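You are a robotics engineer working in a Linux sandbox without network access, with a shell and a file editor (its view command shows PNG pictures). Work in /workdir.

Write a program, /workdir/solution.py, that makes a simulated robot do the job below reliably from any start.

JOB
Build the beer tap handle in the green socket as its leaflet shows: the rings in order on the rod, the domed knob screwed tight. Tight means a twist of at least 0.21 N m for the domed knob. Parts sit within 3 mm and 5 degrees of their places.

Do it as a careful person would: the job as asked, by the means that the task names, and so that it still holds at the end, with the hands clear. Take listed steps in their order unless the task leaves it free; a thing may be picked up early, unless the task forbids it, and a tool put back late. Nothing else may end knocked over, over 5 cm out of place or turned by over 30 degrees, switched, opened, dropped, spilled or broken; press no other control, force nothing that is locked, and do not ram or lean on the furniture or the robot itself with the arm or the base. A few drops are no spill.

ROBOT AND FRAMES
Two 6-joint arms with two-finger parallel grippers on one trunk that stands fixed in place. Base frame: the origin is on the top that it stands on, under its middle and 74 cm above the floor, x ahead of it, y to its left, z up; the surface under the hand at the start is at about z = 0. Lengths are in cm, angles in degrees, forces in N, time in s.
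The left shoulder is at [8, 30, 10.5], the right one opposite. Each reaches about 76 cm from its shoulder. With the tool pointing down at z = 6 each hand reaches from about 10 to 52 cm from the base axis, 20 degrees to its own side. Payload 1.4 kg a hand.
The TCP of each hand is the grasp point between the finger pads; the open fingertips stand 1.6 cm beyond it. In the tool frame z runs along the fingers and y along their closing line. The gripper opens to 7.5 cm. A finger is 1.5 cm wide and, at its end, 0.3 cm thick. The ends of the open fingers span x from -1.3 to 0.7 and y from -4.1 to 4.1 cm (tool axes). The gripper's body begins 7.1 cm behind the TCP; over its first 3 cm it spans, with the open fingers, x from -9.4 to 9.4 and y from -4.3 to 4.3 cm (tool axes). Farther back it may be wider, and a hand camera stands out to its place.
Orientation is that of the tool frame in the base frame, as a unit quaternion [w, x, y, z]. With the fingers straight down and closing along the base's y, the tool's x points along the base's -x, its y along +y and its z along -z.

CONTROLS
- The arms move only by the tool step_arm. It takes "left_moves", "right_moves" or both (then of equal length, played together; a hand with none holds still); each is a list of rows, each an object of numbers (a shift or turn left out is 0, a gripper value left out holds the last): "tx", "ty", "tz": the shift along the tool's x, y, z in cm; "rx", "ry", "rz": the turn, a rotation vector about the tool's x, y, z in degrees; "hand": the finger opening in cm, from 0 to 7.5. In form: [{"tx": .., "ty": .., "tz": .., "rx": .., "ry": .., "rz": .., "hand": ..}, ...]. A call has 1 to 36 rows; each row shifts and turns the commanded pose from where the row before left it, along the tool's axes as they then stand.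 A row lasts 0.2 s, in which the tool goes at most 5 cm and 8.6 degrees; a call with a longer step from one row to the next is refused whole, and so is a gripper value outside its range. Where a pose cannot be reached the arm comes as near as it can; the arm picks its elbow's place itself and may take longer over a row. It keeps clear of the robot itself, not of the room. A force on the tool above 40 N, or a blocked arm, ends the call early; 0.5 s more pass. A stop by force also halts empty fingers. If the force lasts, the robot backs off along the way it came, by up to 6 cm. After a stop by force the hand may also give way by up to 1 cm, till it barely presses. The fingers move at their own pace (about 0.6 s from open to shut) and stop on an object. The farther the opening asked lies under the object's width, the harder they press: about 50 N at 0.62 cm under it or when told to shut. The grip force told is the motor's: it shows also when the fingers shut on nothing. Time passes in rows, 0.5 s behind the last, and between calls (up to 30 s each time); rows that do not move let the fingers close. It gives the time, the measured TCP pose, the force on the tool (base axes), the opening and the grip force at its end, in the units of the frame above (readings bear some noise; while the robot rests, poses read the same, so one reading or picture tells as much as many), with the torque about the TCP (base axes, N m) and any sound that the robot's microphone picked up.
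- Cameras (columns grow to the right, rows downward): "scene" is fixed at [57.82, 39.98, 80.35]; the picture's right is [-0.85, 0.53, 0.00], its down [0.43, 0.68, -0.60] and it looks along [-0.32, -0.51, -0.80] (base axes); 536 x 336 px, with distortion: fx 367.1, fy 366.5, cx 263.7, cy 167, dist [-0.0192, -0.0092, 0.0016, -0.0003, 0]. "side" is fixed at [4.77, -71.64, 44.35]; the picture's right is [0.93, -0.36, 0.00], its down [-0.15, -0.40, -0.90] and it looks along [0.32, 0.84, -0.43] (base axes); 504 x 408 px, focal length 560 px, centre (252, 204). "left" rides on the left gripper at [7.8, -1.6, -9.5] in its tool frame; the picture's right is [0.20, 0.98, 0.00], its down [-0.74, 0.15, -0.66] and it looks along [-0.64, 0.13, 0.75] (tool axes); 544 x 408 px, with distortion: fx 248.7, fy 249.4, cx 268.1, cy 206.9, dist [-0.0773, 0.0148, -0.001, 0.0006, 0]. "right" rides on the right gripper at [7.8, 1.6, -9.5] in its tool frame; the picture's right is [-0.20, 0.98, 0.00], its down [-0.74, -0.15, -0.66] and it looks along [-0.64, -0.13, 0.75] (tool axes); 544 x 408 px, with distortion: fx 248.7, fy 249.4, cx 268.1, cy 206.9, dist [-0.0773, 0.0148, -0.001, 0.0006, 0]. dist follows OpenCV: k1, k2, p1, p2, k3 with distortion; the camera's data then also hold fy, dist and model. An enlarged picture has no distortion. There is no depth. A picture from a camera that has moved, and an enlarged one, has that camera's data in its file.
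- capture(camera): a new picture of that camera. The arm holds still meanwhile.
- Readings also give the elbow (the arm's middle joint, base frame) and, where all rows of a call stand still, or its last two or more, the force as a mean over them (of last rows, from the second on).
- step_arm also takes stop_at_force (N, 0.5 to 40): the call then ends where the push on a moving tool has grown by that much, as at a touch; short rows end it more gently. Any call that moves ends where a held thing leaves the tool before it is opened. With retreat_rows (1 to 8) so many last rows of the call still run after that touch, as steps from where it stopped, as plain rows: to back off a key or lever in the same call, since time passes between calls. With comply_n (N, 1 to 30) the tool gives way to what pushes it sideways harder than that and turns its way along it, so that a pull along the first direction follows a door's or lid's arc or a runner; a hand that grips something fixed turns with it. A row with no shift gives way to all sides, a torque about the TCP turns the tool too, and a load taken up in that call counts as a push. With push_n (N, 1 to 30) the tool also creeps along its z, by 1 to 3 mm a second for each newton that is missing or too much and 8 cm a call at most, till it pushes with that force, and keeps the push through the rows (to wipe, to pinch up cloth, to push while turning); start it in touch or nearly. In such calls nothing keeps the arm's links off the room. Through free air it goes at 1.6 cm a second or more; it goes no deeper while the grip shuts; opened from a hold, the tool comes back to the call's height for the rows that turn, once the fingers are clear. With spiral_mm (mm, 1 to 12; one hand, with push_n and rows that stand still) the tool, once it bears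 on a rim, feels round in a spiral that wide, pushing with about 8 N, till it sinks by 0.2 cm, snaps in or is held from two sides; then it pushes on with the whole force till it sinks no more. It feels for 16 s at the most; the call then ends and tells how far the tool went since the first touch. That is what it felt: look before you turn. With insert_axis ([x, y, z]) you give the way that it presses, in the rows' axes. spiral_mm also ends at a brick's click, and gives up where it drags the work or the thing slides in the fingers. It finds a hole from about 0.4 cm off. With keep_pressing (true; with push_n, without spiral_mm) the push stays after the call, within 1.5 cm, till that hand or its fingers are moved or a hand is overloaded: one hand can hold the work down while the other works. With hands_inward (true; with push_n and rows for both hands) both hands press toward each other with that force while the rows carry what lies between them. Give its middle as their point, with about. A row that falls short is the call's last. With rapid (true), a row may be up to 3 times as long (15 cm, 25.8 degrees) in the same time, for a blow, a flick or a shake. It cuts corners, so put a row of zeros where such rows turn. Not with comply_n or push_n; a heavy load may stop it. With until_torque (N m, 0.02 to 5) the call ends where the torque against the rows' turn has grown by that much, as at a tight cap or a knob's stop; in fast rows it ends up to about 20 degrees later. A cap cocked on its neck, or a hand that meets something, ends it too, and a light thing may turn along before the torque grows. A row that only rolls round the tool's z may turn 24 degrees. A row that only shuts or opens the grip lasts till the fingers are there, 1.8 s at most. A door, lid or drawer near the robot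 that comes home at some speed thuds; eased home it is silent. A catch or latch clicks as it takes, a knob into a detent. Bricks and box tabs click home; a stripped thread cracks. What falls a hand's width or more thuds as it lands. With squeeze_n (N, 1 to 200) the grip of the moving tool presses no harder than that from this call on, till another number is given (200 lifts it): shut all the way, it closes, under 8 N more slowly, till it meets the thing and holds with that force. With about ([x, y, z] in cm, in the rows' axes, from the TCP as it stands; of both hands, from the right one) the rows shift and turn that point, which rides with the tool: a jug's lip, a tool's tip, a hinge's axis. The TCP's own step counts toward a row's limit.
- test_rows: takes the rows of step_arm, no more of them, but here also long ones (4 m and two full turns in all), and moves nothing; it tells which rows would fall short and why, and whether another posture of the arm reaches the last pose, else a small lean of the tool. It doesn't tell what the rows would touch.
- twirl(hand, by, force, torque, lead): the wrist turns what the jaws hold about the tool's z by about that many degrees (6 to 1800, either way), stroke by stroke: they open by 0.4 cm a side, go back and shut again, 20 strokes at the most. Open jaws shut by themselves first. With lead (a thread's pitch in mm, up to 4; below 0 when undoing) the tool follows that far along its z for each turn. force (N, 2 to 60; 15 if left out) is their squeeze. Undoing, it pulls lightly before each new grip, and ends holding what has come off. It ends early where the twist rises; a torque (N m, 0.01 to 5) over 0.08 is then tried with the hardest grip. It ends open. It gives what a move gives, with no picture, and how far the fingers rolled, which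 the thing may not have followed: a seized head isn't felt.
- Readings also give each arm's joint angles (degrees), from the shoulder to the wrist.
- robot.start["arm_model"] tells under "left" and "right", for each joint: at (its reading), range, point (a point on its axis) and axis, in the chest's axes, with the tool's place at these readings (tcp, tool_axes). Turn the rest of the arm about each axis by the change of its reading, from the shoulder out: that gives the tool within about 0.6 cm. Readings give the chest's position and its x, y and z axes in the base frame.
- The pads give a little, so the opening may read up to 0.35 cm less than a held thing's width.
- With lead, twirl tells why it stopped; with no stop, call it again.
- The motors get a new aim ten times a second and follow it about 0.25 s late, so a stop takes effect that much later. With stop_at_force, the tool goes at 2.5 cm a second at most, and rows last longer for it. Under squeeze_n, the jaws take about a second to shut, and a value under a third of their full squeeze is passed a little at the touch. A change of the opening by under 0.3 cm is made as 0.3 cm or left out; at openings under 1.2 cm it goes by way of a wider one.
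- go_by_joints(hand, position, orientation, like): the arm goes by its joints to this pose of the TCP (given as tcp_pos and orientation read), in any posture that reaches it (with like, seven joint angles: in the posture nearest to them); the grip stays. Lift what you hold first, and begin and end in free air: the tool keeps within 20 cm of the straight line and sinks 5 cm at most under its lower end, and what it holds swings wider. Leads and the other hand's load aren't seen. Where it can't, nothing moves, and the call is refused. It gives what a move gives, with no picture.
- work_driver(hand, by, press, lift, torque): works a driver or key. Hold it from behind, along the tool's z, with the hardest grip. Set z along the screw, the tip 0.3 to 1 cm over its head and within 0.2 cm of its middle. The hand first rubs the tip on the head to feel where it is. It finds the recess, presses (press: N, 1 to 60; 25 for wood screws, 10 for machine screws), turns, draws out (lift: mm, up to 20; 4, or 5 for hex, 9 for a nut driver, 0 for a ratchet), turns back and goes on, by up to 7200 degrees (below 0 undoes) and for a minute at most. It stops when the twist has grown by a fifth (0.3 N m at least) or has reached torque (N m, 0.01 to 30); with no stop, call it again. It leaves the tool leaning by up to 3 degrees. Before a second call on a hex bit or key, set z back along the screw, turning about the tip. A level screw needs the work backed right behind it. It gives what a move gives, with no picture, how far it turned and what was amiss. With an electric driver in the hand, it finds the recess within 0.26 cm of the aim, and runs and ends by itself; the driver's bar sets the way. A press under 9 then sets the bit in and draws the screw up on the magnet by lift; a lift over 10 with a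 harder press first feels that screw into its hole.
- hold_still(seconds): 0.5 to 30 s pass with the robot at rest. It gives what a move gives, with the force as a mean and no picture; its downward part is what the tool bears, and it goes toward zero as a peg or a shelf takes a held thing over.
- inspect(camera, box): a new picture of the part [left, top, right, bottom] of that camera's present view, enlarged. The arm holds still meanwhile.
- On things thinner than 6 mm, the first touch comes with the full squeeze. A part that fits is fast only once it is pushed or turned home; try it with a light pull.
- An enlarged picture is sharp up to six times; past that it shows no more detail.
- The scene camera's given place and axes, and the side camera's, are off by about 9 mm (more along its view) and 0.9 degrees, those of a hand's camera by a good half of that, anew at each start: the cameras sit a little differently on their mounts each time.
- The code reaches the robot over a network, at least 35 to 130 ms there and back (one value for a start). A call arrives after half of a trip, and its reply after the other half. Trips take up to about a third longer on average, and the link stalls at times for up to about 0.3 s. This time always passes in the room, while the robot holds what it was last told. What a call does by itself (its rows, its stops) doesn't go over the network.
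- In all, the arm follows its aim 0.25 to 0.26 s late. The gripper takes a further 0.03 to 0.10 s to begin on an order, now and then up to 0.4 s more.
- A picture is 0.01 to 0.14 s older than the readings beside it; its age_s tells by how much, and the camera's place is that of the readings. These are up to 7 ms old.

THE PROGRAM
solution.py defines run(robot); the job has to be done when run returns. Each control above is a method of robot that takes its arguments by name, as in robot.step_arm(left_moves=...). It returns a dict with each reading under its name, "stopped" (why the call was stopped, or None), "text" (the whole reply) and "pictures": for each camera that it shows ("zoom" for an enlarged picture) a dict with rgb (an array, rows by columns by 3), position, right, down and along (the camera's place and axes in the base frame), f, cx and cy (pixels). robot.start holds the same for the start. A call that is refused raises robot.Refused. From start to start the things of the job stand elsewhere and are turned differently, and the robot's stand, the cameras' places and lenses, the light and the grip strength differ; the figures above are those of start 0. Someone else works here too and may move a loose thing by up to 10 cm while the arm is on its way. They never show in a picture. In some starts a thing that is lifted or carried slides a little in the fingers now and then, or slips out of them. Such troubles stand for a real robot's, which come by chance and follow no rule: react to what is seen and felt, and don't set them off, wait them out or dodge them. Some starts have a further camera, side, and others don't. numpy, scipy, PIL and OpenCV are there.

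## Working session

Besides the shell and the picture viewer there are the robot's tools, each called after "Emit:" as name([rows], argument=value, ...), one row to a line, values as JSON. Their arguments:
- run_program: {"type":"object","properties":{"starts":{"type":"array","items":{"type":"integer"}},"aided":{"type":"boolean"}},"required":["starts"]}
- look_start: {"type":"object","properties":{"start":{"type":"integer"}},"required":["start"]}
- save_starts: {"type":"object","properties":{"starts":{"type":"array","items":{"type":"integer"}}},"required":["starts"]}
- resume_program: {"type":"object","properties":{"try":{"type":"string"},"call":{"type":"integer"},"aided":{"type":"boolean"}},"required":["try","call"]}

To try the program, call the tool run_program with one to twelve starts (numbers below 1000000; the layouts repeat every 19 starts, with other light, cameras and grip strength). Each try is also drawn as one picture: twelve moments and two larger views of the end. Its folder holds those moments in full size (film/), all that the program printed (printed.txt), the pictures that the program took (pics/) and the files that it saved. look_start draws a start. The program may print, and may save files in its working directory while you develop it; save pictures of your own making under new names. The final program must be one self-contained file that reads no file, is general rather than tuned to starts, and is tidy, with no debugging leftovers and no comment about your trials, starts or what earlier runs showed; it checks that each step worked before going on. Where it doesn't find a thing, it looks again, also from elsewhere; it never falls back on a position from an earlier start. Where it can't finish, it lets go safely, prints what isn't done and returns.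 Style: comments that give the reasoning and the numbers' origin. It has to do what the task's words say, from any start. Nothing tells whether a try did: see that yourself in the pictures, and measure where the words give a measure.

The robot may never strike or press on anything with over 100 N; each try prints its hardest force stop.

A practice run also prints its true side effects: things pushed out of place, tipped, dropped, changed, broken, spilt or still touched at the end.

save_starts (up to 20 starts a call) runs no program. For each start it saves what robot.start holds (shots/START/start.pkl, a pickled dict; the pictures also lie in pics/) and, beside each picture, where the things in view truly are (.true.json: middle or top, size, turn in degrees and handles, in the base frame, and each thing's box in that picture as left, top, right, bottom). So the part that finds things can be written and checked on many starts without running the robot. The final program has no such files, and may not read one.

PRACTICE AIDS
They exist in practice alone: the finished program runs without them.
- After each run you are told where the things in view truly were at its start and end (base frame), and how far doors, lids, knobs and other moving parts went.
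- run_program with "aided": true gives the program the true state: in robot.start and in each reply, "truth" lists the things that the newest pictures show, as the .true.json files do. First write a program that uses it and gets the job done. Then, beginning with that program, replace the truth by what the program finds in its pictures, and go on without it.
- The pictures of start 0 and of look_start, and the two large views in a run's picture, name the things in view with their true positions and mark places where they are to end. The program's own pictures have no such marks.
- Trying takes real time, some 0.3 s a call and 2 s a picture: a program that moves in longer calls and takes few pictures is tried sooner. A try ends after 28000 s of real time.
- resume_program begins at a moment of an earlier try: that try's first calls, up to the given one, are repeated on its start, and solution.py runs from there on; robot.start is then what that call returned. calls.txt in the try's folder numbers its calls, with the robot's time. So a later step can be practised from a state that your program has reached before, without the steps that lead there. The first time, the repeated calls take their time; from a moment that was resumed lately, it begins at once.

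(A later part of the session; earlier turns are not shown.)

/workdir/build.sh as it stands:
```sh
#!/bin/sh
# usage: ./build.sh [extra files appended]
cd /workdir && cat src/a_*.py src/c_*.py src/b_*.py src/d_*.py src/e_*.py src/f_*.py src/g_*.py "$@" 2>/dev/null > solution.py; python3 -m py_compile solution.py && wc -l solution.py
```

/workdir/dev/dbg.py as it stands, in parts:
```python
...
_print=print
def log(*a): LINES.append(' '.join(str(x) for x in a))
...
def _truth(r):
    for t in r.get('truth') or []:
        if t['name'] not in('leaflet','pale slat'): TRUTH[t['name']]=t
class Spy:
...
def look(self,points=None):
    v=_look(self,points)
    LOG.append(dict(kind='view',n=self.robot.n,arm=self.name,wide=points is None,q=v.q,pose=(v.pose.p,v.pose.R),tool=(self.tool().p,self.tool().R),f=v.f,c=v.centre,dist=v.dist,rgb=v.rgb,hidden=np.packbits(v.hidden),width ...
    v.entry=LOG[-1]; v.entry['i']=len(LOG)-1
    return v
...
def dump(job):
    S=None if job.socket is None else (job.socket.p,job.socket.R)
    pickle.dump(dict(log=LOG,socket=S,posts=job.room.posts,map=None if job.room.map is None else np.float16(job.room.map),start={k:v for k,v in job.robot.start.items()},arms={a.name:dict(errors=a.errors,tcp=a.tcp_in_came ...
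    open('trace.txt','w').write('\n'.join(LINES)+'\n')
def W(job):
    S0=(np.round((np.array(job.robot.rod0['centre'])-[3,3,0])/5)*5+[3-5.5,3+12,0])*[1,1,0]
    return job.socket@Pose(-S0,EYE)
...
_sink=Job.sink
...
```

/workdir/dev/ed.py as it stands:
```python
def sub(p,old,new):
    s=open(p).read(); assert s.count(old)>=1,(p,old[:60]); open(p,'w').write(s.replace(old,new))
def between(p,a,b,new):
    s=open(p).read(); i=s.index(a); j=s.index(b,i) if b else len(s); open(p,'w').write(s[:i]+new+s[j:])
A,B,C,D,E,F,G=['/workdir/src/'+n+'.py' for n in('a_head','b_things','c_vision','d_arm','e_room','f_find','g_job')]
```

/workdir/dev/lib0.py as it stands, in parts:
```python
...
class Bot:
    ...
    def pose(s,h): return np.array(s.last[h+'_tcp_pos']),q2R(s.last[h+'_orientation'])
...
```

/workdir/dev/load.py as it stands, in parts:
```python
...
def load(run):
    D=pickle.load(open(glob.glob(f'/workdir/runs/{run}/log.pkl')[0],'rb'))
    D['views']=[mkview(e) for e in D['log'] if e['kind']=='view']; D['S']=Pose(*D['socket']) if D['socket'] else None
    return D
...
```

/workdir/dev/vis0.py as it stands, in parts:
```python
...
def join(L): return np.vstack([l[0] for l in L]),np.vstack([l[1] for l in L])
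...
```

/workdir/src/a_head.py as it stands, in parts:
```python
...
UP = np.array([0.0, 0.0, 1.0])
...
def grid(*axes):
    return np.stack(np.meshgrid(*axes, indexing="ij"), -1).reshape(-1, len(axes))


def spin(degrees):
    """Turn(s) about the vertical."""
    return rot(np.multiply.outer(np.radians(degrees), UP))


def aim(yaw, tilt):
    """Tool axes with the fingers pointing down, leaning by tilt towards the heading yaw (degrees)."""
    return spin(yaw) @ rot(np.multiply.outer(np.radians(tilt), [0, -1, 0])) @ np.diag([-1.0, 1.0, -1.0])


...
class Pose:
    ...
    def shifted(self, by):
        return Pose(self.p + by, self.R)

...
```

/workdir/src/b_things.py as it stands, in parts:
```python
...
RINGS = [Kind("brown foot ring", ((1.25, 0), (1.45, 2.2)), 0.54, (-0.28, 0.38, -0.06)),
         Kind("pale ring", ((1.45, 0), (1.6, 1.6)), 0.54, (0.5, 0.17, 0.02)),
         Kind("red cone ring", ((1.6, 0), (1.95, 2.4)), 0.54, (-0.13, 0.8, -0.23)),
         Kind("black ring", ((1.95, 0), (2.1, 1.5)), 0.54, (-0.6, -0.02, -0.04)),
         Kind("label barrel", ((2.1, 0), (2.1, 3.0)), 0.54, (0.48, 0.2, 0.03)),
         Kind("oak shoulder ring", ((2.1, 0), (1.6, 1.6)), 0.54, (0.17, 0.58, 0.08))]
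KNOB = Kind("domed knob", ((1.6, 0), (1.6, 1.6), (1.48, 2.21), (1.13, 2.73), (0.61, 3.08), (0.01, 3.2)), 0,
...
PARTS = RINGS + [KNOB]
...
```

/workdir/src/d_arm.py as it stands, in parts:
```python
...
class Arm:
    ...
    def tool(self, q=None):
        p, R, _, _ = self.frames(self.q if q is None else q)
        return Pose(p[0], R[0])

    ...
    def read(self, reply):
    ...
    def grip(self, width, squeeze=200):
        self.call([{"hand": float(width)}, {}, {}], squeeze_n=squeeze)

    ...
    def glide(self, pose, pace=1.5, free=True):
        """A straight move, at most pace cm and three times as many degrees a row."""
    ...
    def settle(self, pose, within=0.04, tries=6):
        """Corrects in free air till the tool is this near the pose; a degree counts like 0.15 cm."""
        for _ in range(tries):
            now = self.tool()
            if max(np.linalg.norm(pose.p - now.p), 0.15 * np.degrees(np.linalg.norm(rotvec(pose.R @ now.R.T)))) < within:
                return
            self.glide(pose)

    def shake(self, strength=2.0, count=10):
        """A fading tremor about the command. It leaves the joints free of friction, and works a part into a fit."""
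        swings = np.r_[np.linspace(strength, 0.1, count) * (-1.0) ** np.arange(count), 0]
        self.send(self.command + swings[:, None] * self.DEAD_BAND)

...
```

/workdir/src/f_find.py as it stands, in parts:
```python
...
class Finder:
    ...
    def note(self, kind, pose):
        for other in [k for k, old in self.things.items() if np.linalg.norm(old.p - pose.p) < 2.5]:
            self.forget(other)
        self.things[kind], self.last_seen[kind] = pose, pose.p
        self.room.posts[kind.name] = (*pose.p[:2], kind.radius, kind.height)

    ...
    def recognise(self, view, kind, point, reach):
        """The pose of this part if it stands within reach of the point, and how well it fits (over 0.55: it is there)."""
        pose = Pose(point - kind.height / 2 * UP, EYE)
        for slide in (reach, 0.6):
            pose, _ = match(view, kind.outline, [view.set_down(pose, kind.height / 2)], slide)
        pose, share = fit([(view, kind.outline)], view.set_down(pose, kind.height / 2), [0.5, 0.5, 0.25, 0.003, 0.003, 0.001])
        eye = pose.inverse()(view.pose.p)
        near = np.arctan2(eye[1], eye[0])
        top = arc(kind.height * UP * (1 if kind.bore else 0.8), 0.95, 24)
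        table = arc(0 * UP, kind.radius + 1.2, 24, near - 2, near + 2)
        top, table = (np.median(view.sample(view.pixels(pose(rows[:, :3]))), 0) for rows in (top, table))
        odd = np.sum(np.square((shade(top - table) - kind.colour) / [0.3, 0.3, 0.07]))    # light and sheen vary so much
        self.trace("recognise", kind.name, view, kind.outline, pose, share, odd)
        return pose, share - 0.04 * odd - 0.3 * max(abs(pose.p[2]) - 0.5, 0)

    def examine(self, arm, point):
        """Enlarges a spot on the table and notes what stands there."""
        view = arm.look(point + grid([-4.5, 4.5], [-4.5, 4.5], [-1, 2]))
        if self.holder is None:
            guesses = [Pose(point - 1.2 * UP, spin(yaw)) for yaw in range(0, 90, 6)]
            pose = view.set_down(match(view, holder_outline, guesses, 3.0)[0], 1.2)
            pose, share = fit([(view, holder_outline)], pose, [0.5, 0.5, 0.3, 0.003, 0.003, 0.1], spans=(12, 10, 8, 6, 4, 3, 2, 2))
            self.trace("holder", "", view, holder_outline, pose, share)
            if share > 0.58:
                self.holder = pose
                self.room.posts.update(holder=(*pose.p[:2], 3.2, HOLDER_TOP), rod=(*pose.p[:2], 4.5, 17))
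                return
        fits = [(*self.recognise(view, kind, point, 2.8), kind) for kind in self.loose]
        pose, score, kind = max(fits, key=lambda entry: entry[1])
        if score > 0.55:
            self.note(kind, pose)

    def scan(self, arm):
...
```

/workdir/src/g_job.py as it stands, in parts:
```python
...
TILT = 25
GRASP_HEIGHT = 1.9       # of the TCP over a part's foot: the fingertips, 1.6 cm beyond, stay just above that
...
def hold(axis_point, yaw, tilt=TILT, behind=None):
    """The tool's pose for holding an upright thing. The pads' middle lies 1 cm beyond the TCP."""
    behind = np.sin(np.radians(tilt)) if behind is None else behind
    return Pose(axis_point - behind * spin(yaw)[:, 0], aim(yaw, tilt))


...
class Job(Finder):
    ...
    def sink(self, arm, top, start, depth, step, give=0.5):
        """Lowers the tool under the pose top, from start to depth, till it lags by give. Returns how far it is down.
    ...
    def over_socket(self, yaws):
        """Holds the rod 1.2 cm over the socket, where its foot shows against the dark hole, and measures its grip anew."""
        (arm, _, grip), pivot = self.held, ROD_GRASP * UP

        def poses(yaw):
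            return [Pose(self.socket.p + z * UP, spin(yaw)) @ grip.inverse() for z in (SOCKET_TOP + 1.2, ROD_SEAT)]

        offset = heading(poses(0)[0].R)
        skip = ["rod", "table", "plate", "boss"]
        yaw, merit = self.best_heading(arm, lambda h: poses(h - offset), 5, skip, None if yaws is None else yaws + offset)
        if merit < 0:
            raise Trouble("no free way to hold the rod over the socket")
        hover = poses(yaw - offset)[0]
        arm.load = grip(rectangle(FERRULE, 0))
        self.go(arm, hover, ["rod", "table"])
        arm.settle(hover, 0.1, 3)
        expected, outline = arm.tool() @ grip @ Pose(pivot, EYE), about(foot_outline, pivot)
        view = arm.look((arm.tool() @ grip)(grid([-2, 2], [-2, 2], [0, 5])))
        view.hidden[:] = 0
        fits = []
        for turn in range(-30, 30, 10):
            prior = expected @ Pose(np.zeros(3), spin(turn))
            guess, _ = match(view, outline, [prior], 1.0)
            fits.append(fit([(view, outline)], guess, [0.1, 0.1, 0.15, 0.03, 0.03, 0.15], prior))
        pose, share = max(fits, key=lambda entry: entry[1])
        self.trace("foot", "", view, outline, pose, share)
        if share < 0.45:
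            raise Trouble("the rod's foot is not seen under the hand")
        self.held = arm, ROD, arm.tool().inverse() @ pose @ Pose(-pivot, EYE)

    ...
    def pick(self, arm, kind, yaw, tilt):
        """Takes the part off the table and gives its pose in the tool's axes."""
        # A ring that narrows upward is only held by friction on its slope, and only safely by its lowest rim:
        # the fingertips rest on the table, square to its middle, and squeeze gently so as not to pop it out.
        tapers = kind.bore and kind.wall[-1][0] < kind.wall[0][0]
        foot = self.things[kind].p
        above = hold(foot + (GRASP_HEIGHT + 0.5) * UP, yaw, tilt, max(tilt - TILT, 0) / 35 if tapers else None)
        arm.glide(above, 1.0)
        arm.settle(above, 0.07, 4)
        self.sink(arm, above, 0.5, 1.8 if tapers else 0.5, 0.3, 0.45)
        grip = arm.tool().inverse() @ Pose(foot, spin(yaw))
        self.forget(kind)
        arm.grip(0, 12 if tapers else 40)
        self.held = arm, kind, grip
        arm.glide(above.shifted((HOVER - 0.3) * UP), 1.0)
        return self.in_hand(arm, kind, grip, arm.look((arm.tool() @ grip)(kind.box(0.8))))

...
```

```bash
cd /workdir && for f in runs/02[0-5]_*/trace.txt; do grep -A3 "pick.*oak" $f | grep -v "^--" | cut -c1-130 | tr '\n' '|' | sed "s#^#$(echo $f | cut -d/ -f2) #" | sed 's/-- pick//g; s/oak shoulder ring//g; s/of 0.50..1.80//g; s/stopped in row . (right hand): //g' | awk -F'|' '{for(i=1;i<=NF;i+=4) if ($i!="") print substr($i,1,45) "|" $(i+1) "|" substr($(i+2),1,110)}'; done
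```

```text
025_start44 [334 386s]  right  25 25|   sink 0.80  F[-0.4  0.7  6.5]|[342 v81 r] in hand oak s 0.84 lean 1.0 yaw 26 at [5.93 6.53 4.01] err [-0.14  0.02  0.01] t1
025_start55 [386 415s]  right  62 25|   sink 0.81  F[-0.5 -1.5  9.9]|[397 v85 r] in hand oak s 0.81 lean 0.5 yaw 62 at [-10.48   3.85   4.49] err [ 0.12 -0.03 -0.01] t0
025_start60 [336 378s]  right  -21 25|   sink 0.81  F[-0.5  1.2  4.7]|STOP 346 the held thing left the tool; the commanded pose is now the measured one
[371 420s]  right  -21 25|   sink 0.86  F[-0.7  0.8  6.6]|STOP 381 the held thing left the tool; the commanded pose is now the measured one
[402 460s]  right  -21 25|   sink 0.82  F[ 0.4 -1.3  7. ]|STOP 412 the held thing left the tool; the commanded pose is now the measured one
[435 497s]  right  -21 25|   sink 0.88  F[0.4 0.  9.5]|[447 v116 r] in hand oak s 0.78 lean 0.5 yaw -21 at [  0.79 -25.89   4.59] err [-0.05 -0.15  0.09] t1
025_start62 [358 404s]  right  -17 25|   sink 0.92  F[2.  0.4 8.1]|[367 v86 r] in hand oak s 0.72 lean 0.0 yaw -17 at [ 11.42 -13.56   4.13] err [0.04 0.1  0.03] t1
025_start63 [356 419s]  right  26 25|   sink 0.84  F[-0.3 -0.1  7.8]|[365 v73 r] in hand oak s 0.83 lean 0.7 yaw 26 at [5.94 6.56 4.07] err [ 0.03 -0.09  0.07] t1
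025_start65 [332 376s]  right  58 25|   sink 0.76  F[-2.2 -2.3  9.4]|[343 v73 r] in hand oak s 0.79 lean 2.9 yaw 59 at [-15.58   0.61   4.52] err [-0.04  0.    0.02] t3
025_start74 [315 344s]  right  64 25|   sink 0.76  F[ 0.6 -2.8  9.2]|[326 v70 r] in hand oak s 0.79 lean 0.5 yaw 63 at [-10.34   3.82   4.36] err [ 0.07 -0.1  -0.04] t1
```

```bash
cd /workdir && sed -n 338,350p runs/025_start60/calls.txt | cut -c1-400; ls dev
```

```text
338 380.3 s step_arm
339 381.2 s step_arm
340 382.0 s step_arm
341 382.9 s step_arm
342 383.9 s step_arm
343 385.0 s step_arm
344 385.9 s step_arm
345 388.5 s step_arm
346 390.0 s step_arm
347 391.1 s step_arm
348 391.9 s step_arm
349 393.5 s step_arm
350 394.6 s step_arm
D.pkl
cam0.py
core1.py
dbg.py
ed.py
exp1.py
exp10.py
exp11.py
exp12.py
exp2.py
exp3.py
exp4.py
exp5.py
exp6.py
exp7.py
exp8.py
exp9.py
exp_reach.py
kin.py
lib0.py
load.py
m1.py
m2.py
m3.py
offjob.py
pre.py
sheet.py
show.py
src_old
stats.py
t1.py
t10.py
t11.py
t12.py
t13.py
t14.py
t15.py
t16.py
t17.py
t18.py
t19.py
t2.py
t20.py
t21.py
t22.py
t23.py
t24.py
t25.py
t3.py
t30.py
t31.py
t32.py
t33.py
t34.py
t35.py
t3b.py
t4.py
t40.py
t41.py
t5.py
t6.py
t7.py
t8.py
t9.py
vis0.py
```

```bash
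cd /workdir && cat dev/exp12.py | head -60; cat dev/exp9.py | head -70; ls runs | tail -30; tail -5 runs/025_start60/calls.txt; head -5 runs/025_start60/calls.txt
```

```text
def run(robot):
    job=Job(Spy(robot)); a=job.right
    try:
        for b in job.arms: job.rise(b)
        job.park(job.left)
        job.find_socket(); job.calibrate(a,(21.5,23),5); print(len(a.sightings),a.tcp_in_camera)
        truth_room(job); job.room=Room(job.arms)
        for k in range(6):
            for b,v in job.wide: v.pose=b.camera(v.q)
            seen=sum(v.shows(v.pixels(CELLS),25)&(np.linalg.norm(CELLS-v.pose.p,axis=1)<44) for b,v in job.wide)
            w=.2**seen*np.exp(-np.linalg.norm(CELLS-job.socket.p,axis=1)/25)
            o=job.lookout(a,w); ok=a.travel(o[1],job.room); NOTE[0]='lookout'; v=job.look_round(a)
            for kind in PARTS:
                p=tp(job,kind.name); NOTE[0]=kind.name
                if v.shows(v.pixels(p+UP),15) and k%2==0: a.look(p+grid([-4,4],[-4,4],[0,3]))
            p=tp(job,'core rod'); NOTE[0]='core rod'
            if v.shows(v.pixels(p+UP),15): a.look(p+grid([-4,4],[-4,4],[0,10]))
        for e in LOG:
            c=a.camera(e['q']); e['pose']=(c.p,c.R)
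    finally:
        dump(job)
def run(robot):
    job=Job(Spy(robot)); a=job.right
    try:
        prepare(job)
        k=RINGS[4]; at=tp(job,k.name)*[1,1,0]+3.6*UP
        yaw,m=job.best_heading(a,lambda h:[hold(at,h),hold(at+3*UP,h)],5.5,[k.name])
        a.grip(5.5); job.go(a,hold(at+3*UP,yaw)); a.glide(hold(at,yaw)); a.settle(hold(at,yaw),.1); a.grip(0,6); a.call([{}]*3)
        for d in np.arange(.4,3.3,.4):
            a.glide(hold(at-d*UP,yaw),free=False); a.shake(1.5,6); print('%.2f F%.1f ff%.1f'%(at[2]-a.tool().p[2],a.force[2],a.reply["right_finger_force"]),end=' | ')
            if at[2]-a.tool().p[2]>1.3: break
        a.grip(5.5); a.glide(hold(at+3*UP,yaw)); k=RINGS[5]
        for tilt,sq,tip,beh in[(25,10,-.25,.1),(25,10,-.25,-.1),(25,10,-.25,-.3),(25,10,-.25,-.5),(25,20,-.25,.1),(25,35,-.25,.1),(25,5,-.25,.1),(25,10,.3,.1),(25,10,.6,.1),(25,20,.3,.1),(25,10,-.25,.3)]:
            z=tip+1.6*np.cos(np.radians(tilt))+.45*np.sin(np.radians(tilt)); a.look()
            at=tp(job,k.name)*[1,1,0]+z*UP; w=2*k.radius+.8; job.room.posts[k.name]=(*at[:2],2.1,1.6)
            yaw,m=job.best_heading(a,lambda h:[hold(at+.7*UP,h),hold(at+4*UP,h)],w,[k.name])
            H=lambda d:Pose(hold(at+d*UP,yaw,beh).p,aim(yaw,tilt))
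            a.grip(w); job.go(a,H(4)); a.glide(H(.6),1); a.settle(H(.6),.06,5); a.glide(H(0),free=False); a.glide(H(0),free=False)
            def rel(txt):
                a.look(a.tool().p+grid([-2.5,2.5],[-2.5,2.5],[-2,1])); t=TRUTH[k.name]; T=a.tool()
                print(f'{txt} w{a.width} ff{a.reply["right_finger_force"]}',((job.W(t['centre'])-T.p)@spin(yaw))[::2],'t',t['tilt'],end=' | ')
            print('\n',(tilt,sq,tip,beh),end=' '); NOTE[0]=f'oak {tilt} {sq}'
            try:
                a.grip(0,sq); a.call([{}]*5)
                rel('grip'); a.glide(H(1.5),1); print('lift',a.width,end=' '); a.shake(2.5); a.glide(H(3).turned(spin(15),at),3); a.glide(H(1.5),3); rel('wait')
                a.glide(H(.5),1)
            except Trouble as e: print('LOST',end='')
            a.grip(w); a.glide(H(4))
    finally:
        dump(job); print('cpu',time.process_time())
020_start22
020_start24
021_start38
021_start39
021_start40
021_start42
021_start44
021_start45
021_start46
021_start47
022_start44
023_start44
024_start38
024_start44
024_start48
024_start49
024_start50
024_start51
024_start52
024_start53
024_start55
024_start56
025_start44
025_start55
025_start57
025_start60
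025_start62
025_start63
025_start65
025_start74
673 894.5 s step_arm
674 895.9 s step_arm
675 897.4 s step_arm
676 897.5 s inspect
677 900.2 s step_arm
1 1.8 s step_arm
2 3.6 s step_arm
3 5.9 s step_arm
4 8.6 s step_arm
5 8.7 s capture
```

```bash
cd /workdir
cat > dev/res.py <<'E'

def resumed(robot,run):
    D=pickle.load(open(f'/workdir/runs/{run}/log.pkl','rb')); now=robot.start
    class P:
        Refused=robot.Refused; start=D['start']
        def __getattr__(s,n): return getattr(robot,n)
    j=Job(Spy(P())); _truth(now); j.socket=Pose(*D['socket']); j.room.map=np.float32(D['map']); j.room.least_height=2.4
    for a in j.arms:
        d=D['arms'][a.name]; a.errors=d['errors']; a.tcp_in_camera=d['tcp']; a.sightings=[(q,Pose(p,R),m) for q,p,R,m in d['sightings']]
        a.read(now); a.command=a.q.copy()
    j.room.posts.update({k:v for k,v in D['posts'].items() if k in('plate','boss','holder','rod','stack')})
    return j,D
def tp(j,name): return W(j)(TRUTH[name]['centre'])
E
cat > dev/exp13.py <<'E'
def run(robot):
    job,D=resumed(robot,'025_start60'); a=job.right; k=RINGS[5]; out=[]
    try:
        a.grip(5.8); a.glide(a.tool().shifted(3*UP)); a.look(); home=tp(job,k.name)*[1,1,0]; yaw=-21
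        for give,sq,beh,tilt in[(.45,12,0,25),(.9,12,0,25),(1.4,12,0,25),(.45,12,.25,25),(.45,12,-.25,25),(.45,5,0,25),(.45,25,0,25),(.9,12,.25,25),(.9,12,-.25,25),(.9,25,0,25),(.9,5,0,25),(.9,45,0,25),(1.4,25,0,25),(.45,12,0,25),(.9,12,0,25),(1.4,12,0,25),(.9,12,.45,25),(.9,12,-.45,25),(.45,12,0,15),(.45,12,0,0)]:
            a.look(a.tool().p+grid([-2.5,2.5],[-2.5,2.5],[-5,1])); foot=tp(job,k.name)*[1,1,0]
            above=hold(foot+2.4*UP,yaw,tilt,beh); a.glide(above,1); a.settle(above,.07,4)
            s=_sink(job,a,above,.5,2.8,.3,give); txt=f'{(give,sq,beh,tilt)} s{s:.2f} F{a.force[2]:.0f}'
            def rel():
                a.look(a.tool().p+grid([-2.5,2.5],[-2.5,2.5],[-2,1])); t=TRUTH[k.name]; T=a.tool()
                return f' w{a.width} {((tp(job,k.name)-T.p)@spin(yaw))} t{t["tilt"]} z{t["centre"][2]}'
            try:
                a.grip(0,sq); txt+=rel(); a.glide(above.shifted(1*UP),1); txt+=' |'+rel()
                a.shake(2.5); txt+=f' w{a.width}'
                a.glide(above.shifted(-.3*UP),.6); _sink(job,a,above,.5,1.3,.3,.3)
            except Trouble as e: txt+=' LOST'
            out.append(txt); a.glide(a.tool(),free=False); a.grip(5.8); a.glide(above.shifted(2*UP))
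    except Exception: out.append(traceback.format_exc()[-600:])
    finally:
        dump(job); _print('\n'.join(out))
E
./build.sh dev/dbg.py dev/res.py dev/exp13.py
```

```text
1716 solution.py
```

Emit:
resume_program(try="025_start60", call=346, aided=true)

```text
start 60: the program ran to its end; ended at 831 s after 407 calls; force stops 0; side effects: none; picture: runs/026_start60/film.png
truly, at the start (base frame, cm): core rod middle [43.6, -28.4, 8.6], turned -72.0 degrees; brown foot ring middle [36.5, 10.4, 1.1], turned 117.0 degrees; pale ring middle [48.1, -27.7, 0.8], turned 58.0 degrees; red cone ring middle [23.7, -15.5, 1.2], turned -166.0 degrees; black ring middle [27.8, -30.9, 0.8], turned -57.0 degrees; label barrel middle [30.5, -20.0, 1.5], turned 6.0 degrees; oak shoulder ring middle [40.3, -40.8, 0.8], turned 4.0 degrees; domed knob middle [47.8, -14.3, 1.6], turned -174.0 degrees; red sleeve middle [34.5, 28.0, 3.8], turned 90.0 degrees; black thumb nut middle [37.5, 41.0, 12.5], turned -90.0 degrees; clamp washer middle [37.5, 41.0, 10.7], turned 90.0 degrees; worn sleeve middle [37.5, 41.0, 6.2], turned 90.0 degrees; wide green sleeve middle [41.5, 19.0, 3.8], turned 90.0 degrees; leaflet middle [61.9, 41.0, 13.3], turned -90.0 degrees; pale slat middle [21.9, -50.6, 2.3], turned 0.0 degrees; leaflet middle [62.9, -6.6, 13.3], turned -89.0 degrees
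truly, at the end (base frame, cm): core rod middle [37.5, -15.0, 9.2], turned -30.0 degrees; brown foot ring middle [37.5, -15.0, 5.1], turned 88.0 degrees; pale ring middle [37.5, -15.0, 7.0], turned 86.0 degrees; red cone ring middle [37.5, -15.0, 9.0], turned 179.0 degrees; black ring middle [37.5, -15.0, 10.9], turned -18.0 degrees; label barrel middle [37.5, -14.9, 13.2], turned -7.0 degrees; oak shoulder ring middle [33.8, -35.8, 0.8], turned -65.0 degrees; domed knob middle [47.8, -14.3, 1.6], turned -174.0 degrees; black thumb nut middle [37.5, 41.0, 12.5], turned -90.0 degrees; clamp washer middle [37.5, 41.0, 10.7], turned 90.0 degrees; pale slat middle [21.9, -50.6, 2.3], turned 0.0 degrees; worn sleeve middle [37.5, 41.0, 6.2], turned 90.0 degrees; pale slat middle [21.9, -54.8, 2.3], turned 0.0 degrees; red sleeve middle [34.5, 28.0, 3.8], turned 90.0 degrees; pale slat middle [21.9, -59.0, 2.3], turned 0.0 degrees; handle peg middle [39.0, -63.3, 3.2], turned -90.0 degrees
(0.45, 12, 0, 25) s0.82 F6 w4.03 [-0.1   0.05 -0.74] t0 z0.8 LOST
(0.9, 12, 0, 25) s0.86 F11 w3.91 [-0.34  0.25 -0.74] t0 z0.8 | w3.91 [-0.32  0.23 -0.86] t1 z2.4 w3.91
(1.4, 12, 0, 25) s0.88 F15 w3.76 [-0.49  0.12 -0.69] t0 z0.8 | w3.74 [-0.64  0.22 -0.77] t2 z2.7 w3.74
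(0.45, 12, 0.25, 25) s0.80 F6 w4.1 [ 0.09  0.08 -0.77] t0 z0.8 | w4.08 [-0.01  0.15 -0.88] t1 z2.5 w4.08
(0.45, 12, -0.25, 25) s0.84 F9 w3.67 [-0.69  0.15 -0.75] t0 z0.8 | w3.67 [-0.75  0.02 -0.82] t1 z2.4 w3.67
(0.45, 5, 0, 25) s0.82 F7 w3.94 [-0.24  0.07 -0.79] t0 z0.8 | w3.94 [-0.29  0.16 -0.84] t1 z2.7 w3.94
(0.45, 25, 0, 25) s0.84 F8 w3.42 [-0.83  0.03 -0.96] t0 z0.8 LOST
(0.9, 12, 0.25, 25) s0.84 F13 w4.0 [ 0.18  0.09 -0.73] t0 z0.8 | w3.88 [ 0.2  -0.02 -0.99] t4 z2.4 w3.88
(0.9, 12, -0.25, 25) s0.85 F12 w3.57 [-0.85  0.16 -0.73] t0 z0.8 | w3.55 [-0.88  0.03 -0.77] t1 z2.6 w3.55
(0.9, 25, 0, 25) s0.84 F12 w3.57 [-0.69  0.12 -0.74] t0 z0.8 LOST
(0.9, 5, 0, 25) s0.84 F14 w5.54 [ 0.15  0.01 -0.72] t0 z0.8 | w3.86 [-0.05  0.11 -2.49] t0 z0.8 w0.0
(0.9, 45, 0, 25) s0.85 F14 w3.83 [ 0.    0.08 -0.75] t1 z0.9 | w3.77 [-0.06 -0.02 -1.  ] t6 z2.3 w3.77
(1.4, 25, 0, 25) s0.86 F18 w3.91 [-0.05  0.15 -0.7 ] t0 z0.8 | w3.91 [-0.11  0.09 -0.86] t2 z2.5 w3.91
(0.45, 12, 0, 25) s0.80 F8 w3.93 [-0.08  0.13 -0.75] t0 z0.8 | w3.93 [-0.09  0.04 -0.81] t1 z2.7 w3.93
(0.9, 12, 0, 25) s0.83 F13 w3.94 [-0.23  0.17 -0.73] t0 z0.8 | w3.94 [-0.19  0.05 -0.79] t1 z2.5 w3.94
(1.4, 12, 0, 25) s0.86 F19 w3.96 [-0.07  0.14 -0.68] t0 z0.8 | w3.94 [-0.12  0.21 -0.76] t2 z2.2 w3.94
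(0.9, 12, 0.45, 25) s0.83 F13 w3.94 [ 0.3   0.06 -0.74] t0 z0.8 | w4.05 [ 0.35  0.19 -0.88] t7 z2.6 w3.94
(0.9, 12, -0.45, 25) s0.82 F13 w0.0 [-2.27  0.04 -0.74] t0 z0.8 | w0.0 [-1.92  0.17 -2.7 ] t0 z0.8 w0.0
(0.45, 12, 0, 15) s0.84 F7 w3.94 [ 0.04  0.06 -0.75] t0 z0.8 | w3.89 [ 0.06  0.   -0.87] t3 z2.4 w3.89
(0.45, 12, 0, 0) s0.98 F8 w4.0 [ 0.12  0.08 -0.61] t0 z0.8 | w3.98 [ 0.15  0.19 -0.7 ] t0 z2.6 w3.98
```

```bash
cd /workdir && cat > dev/exp13.py <<'E'
def run(robot):
    job,D=resumed(robot,'025_start60'); a=job.right; k=RINGS[5]; out={}; rng=np.random.default_rng(1)
    try:
        a.grip(5.8); a.glide(a.tool().shifted(3*UP)); a.look(); home=tp(job,k.name)*[1,1,0]; yaw=-21
        for i in range(12):
          err=rng.normal(0,.12,3)*[1,1,0]
          for give,sq,beh,tilt in[(.45,12,.2,25),(.9,12,.2,25),(1.3,14,.15,25),(.9,9,.2,25)]:
            a.look(a.tool().p+grid([-2.5,2.5],[-2.5,2.5],[-5,1])); foot=tp(job,k.name)*[1,1,0]+err
            above=hold(foot+2.4*UP,yaw,tilt,beh); a.glide(above,1); a.settle(above,.07,4)
            s=_sink(job,a,above,.5,2.8,.3,give); txt=''
            def rel():
                a.look(a.tool().p+grid([-2.5,2.5],[-2.5,2.5],[-2,1])); t=TRUTH[k.name]; T=a.tool(); r=((tp(job,k.name)-T.p)@spin(yaw))
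                return f'{a.width:.1f},{r[0]:.1f},{r[2]:.1f},t{t["tilt"]}'
            try:
                a.grip(0,sq); a.glide(above.shifted(1*UP),1); txt+=rel()
                back=above.shifted((home-foot)*[1,1,0]); a.glide(back.shifted(-.3*UP),.6); _sink(job,a,back,.5,1.3,.3,.3)
            except Trouble as e: txt+=f'LOST'
            out.setdefault((give,sq,beh),[]).append(txt); a.glide(a.tool(),free=False); a.grip(5.8); a.glide(a.tool().shifted(2*UP))
    except Exception: _print(traceback.format_exc()[-600:])
    finally:
        dump(job)
        for k,v in out.items(): _print(k,' | '.join(v))
E
./build.sh dev/dbg.py dev/res.py dev/exp13.py
```

```text
1718 solution.py
```

Emit:
resume_program(try="025_start60", call=346, aided=true)

```text
start 60: the program ran to its end; ended at 1327 s after 934 calls; force stops 0; side effects: none; picture: runs/027_start60/film.png
truly, at the start (base frame, cm): core rod middle [43.6, -28.4, 8.6], turned -72.0 degrees; brown foot ring middle [36.5, 10.4, 1.1], turned 117.0 degrees; pale ring middle [48.1, -27.7, 0.8], turned 58.0 degrees; red cone ring middle [23.7, -15.5, 1.2], turned -166.0 degrees; black ring middle [27.8, -30.9, 0.8], turned -57.0 degrees; label barrel middle [30.5, -20.0, 1.5], turned 6.0 degrees; oak shoulder ring middle [40.3, -40.8, 0.8], turned 4.0 degrees; domed knob middle [47.8, -14.3, 1.6], turned -174.0 degrees; red sleeve middle [34.5, 28.0, 3.8], turned 90.0 degrees; black thumb nut middle [37.5, 41.0, 12.5], turned -90.0 degrees; clamp washer middle [37.5, 41.0, 10.7], turned 90.0 degrees; worn sleeve middle [37.5, 41.0, 6.2], turned 90.0 degrees; wide green sleeve middle [41.5, 19.0, 3.8], turned 90.0 degrees; leaflet middle [61.9, 41.0, 13.3], turned -90.0 degrees;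 pale slat middle [21.9, -50.6, 2.3], turned 0.0 degrees; leaflet middle [62.9, -6.6, 13.3], turned -89.0 degrees
truly, at the end (base frame, cm): core rod middle [37.5, -15.0, 9.2], turned -30.0 degrees; brown foot ring middle [37.5, -15.0, 5.1], turned 88.0 degrees; pale ring middle [37.5, -15.0, 7.0], turned 86.0 degrees; red cone ring middle [37.5, -15.0, 9.0], turned 179.0 degrees; black ring middle [37.5, -15.0, 10.9], turned -18.0 degrees; label barrel middle [37.5, -14.9, 13.2], turned -7.0 degrees; oak shoulder ring middle [40.1, -40.6, 0.8], turned 28.0 degrees; domed knob middle [47.8, -14.3, 1.6], turned -174.0 degrees; black thumb nut middle [37.5, 41.0, 12.5], turned -90.0 degrees; clamp washer middle [37.5, 41.0, 10.7], turned 90.0 degrees; pale slat middle [21.9, -50.6, 2.3], turned 0.0 degrees; worn sleeve middle [37.5, 41.0, 6.2], turned 90.0 degrees; handle peg middle [39.0, -63.3, 3.2], turned -90.0 degrees; pale slat middle [21.9, -54.8, 2.3], turned 0.0 degrees; red sleeve middle [34.5, 28.0, 3.8], turned 90.0 degrees; pale slat middle [21.9, -59.0, 2.3], turned 0.0 degrees
(0.45, 12, 0.2) LOST | LOST | 3.9,0.1,-0.8,t1 | 3.9,0.3,-0.8,t0 | 3.9,0.2,-0.8,t1 | 3.9,0.0,-0.8,t1 | 3.9,0.2,-0.9,t1 | 3.9,0.1,-0.8,t1 | 3.9,0.4,-0.9,t1 | 3.9,0.1,-0.9,t1 | 3.9,-0.1,-0.8,t1 | 4.0,-0.1,-0.8,t1
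(0.9, 12, 0.2) 4.0,-0.1,-0.8,t2 | 3.9,0.2,-0.8,t1 | 3.9,0.0,-0.9,t2 | 3.9,0.0,-0.8,t1 | 3.9,0.1,-0.9,t2 | 3.9,-0.0,-0.8,t1 | 3.9,0.1,-0.9,t2 | 3.9,0.3,-0.8,t1 | 3.9,0.2,-0.8,t2 | 3.9,0.1,-0.9,t1 | 3.9,-0.3,-0.8,t2 | 3.9,-0.0,-0.9,t2
(1.3, 14, 0.15) 4.0,-0.1,-0.8,t2 | 3.9,0.2,-0.9,t2 | 3.9,0.1,-0.9,t2 | 3.9,0.1,-0.8,t2 | 3.9,0.1,-0.8,t2 | 3.9,-0.2,-0.8,t2 | 3.9,-0.1,-0.8,t2 | 3.9,0.1,-0.8,t3 | 3.9,0.3,-0.9,t3 | 3.9,-0.0,-0.8,t2 | 3.9,-0.4,-0.8,t2 | 3.9,-0.3,-0.9,t2
(0.9, 9, 0.2) 3.8,0.5,-1.2,t7 | 3.9,0.3,-0.9,t2 | 3.9,0.2,-0.8,t1 | 3.9,-0.1,-0.9,t2 | 4.0,0.2,-0.9,t2 | 3.9,-0.0,-0.8,t2 | 3.9,0.2,-0.9,t1 | 3.9,0.1,-0.9,t2 | 3.9,0.2,-0.8,t2 | 3.9,0.1,-0.9,t2 | 3.9,-0.2,-0.8,t2 | 3.9,-0.1,-0.8,t2
```

```bash
cd /workdir && python3 - <<'E'
exec(open('dev/ed.py').read())
sub(G,'''        # A ring that narrows upward is only held by friction on its slope, and only safely by its lowest rim:
        # the fingertips rest on the table, square to its middle, and squeeze gently so as not to pop it out.
        tapers = kind.bore and kind.wall[-1][0] < kind.wall[0][0]
        foot = self.things[kind].p
        above = hold(foot + (GRASP_HEIGHT + 0.5) * UP, yaw, tilt, max(tilt - TILT, 0) / 35 if tapers else None)
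        arm.glide(above, 1.0)
        arm.settle(above, 0.07, 4)
        self.sink(arm, above, 0.5, 1.8 if tapers else 0.5, 0.3, 0.45)
''','''        # A ring that narrows upward is only safe by its lowest rim. So the fingertips press on the table with some
        # 7 N, their lowest corners square to the ring's middle, and squeeze gently so as not to pop it out.
        tapers = kind.bore and kind.wall[-1][0] < kind.wall[0][0]
        corner = aim(0, tilt) @ [np.interp(tilt, [-20, 20], [-0.75, 0.5]), 0, 1.6]
        foot = self.things[kind].p
        above = hold(foot + (GRASP_HEIGHT + 0.5) * UP, yaw, tilt, corner[0] if tapers else None)
        arm.glide(above, 1.0)
        arm.settle(above, 0.07, 4)
        self.sink(arm, above, 0.5, 2.6 if tapers else 0.5, 0.3, 1.0)
''')
E
for f in runs/02[0-5]_*/trace.txt; do echo "$(echo $f | cut -d/ -f2) $(grep -E 'in hand|foot' $f | grep -E ' t([4-9]|[0-9][0-9]+)' | sed -E 's/^\[[0-9]+ v[0-9]+ .\] //; s/yaw -?[0-9]+ at \[[^]]*\]//; s/err \[[^]]*\]//; s/in hand//; s/yawerr.*//' | tr '\n' '|' | tr -s ' ')"; done; grep -l "left the tool" runs/02[0-5]_*/trace.txt; grep -h "SOUND" runs/02[0-5]_*/trace.txt | cut -d' ' -f3- | cut -c1-100 | sort | uniq -c | sort -rn | head
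```

```text
020_start22 
020_start24 
021_start38 
021_start39 
021_start40 
021_start42 
021_start44 
021_start45 
021_start46 
021_start47 
024_start38  brown 0.80 lean 5.3 t4| pale 0.85 lean 4.3 t4| oak s 0.84 lean 4.6 t6|
024_start44 
024_start48 
024_start49  red c 0.74 lean 3.0 t5| label 0.92 lean 11.5 t11|
024_start50 
024_start51  black 0.92 lean 4.0 t5|
024_start52 
024_start53 
024_start55 
024_start56 
025_start44 
025_start55 foot 0.68 lean 1.7 t4 | label 0.68 lean 5.0 t5|
025_start57 
025_start60 
025_start62 
025_start63 
025_start65  label 0.83 lean 15.0 t16|
025_start74  label 0.84 lean 8.4 t8|
runs/020_start22/trace.txt
runs/025_start60/trace.txt
```

```bash
cd /workdir && python3 - <<'E'
exec(open('dev/ed.py').read())
sub(F,'''        if score > 0.55:
            self.note(kind, pose)
''','''        if score > 0.58 and np.linalg.norm(pose.p - self.socket.p) > 4:       # the socket's boss looks like a dark ring
            self.note(kind, pose)
''')
sub(F,"and how well it fits (over 0.55: it is there)","and how well it fits (1 at best)")
sub(G,'''        skip = ["rod", "table", "plate", "boss"]
''','''        skip = ["rod", "table", "plate", "boss", *(kind.name for kind in PARTS)]      # only the foot goes that low
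''')
E
./build.sh dev/dbg.py
```

```text
1684 solution.py
```

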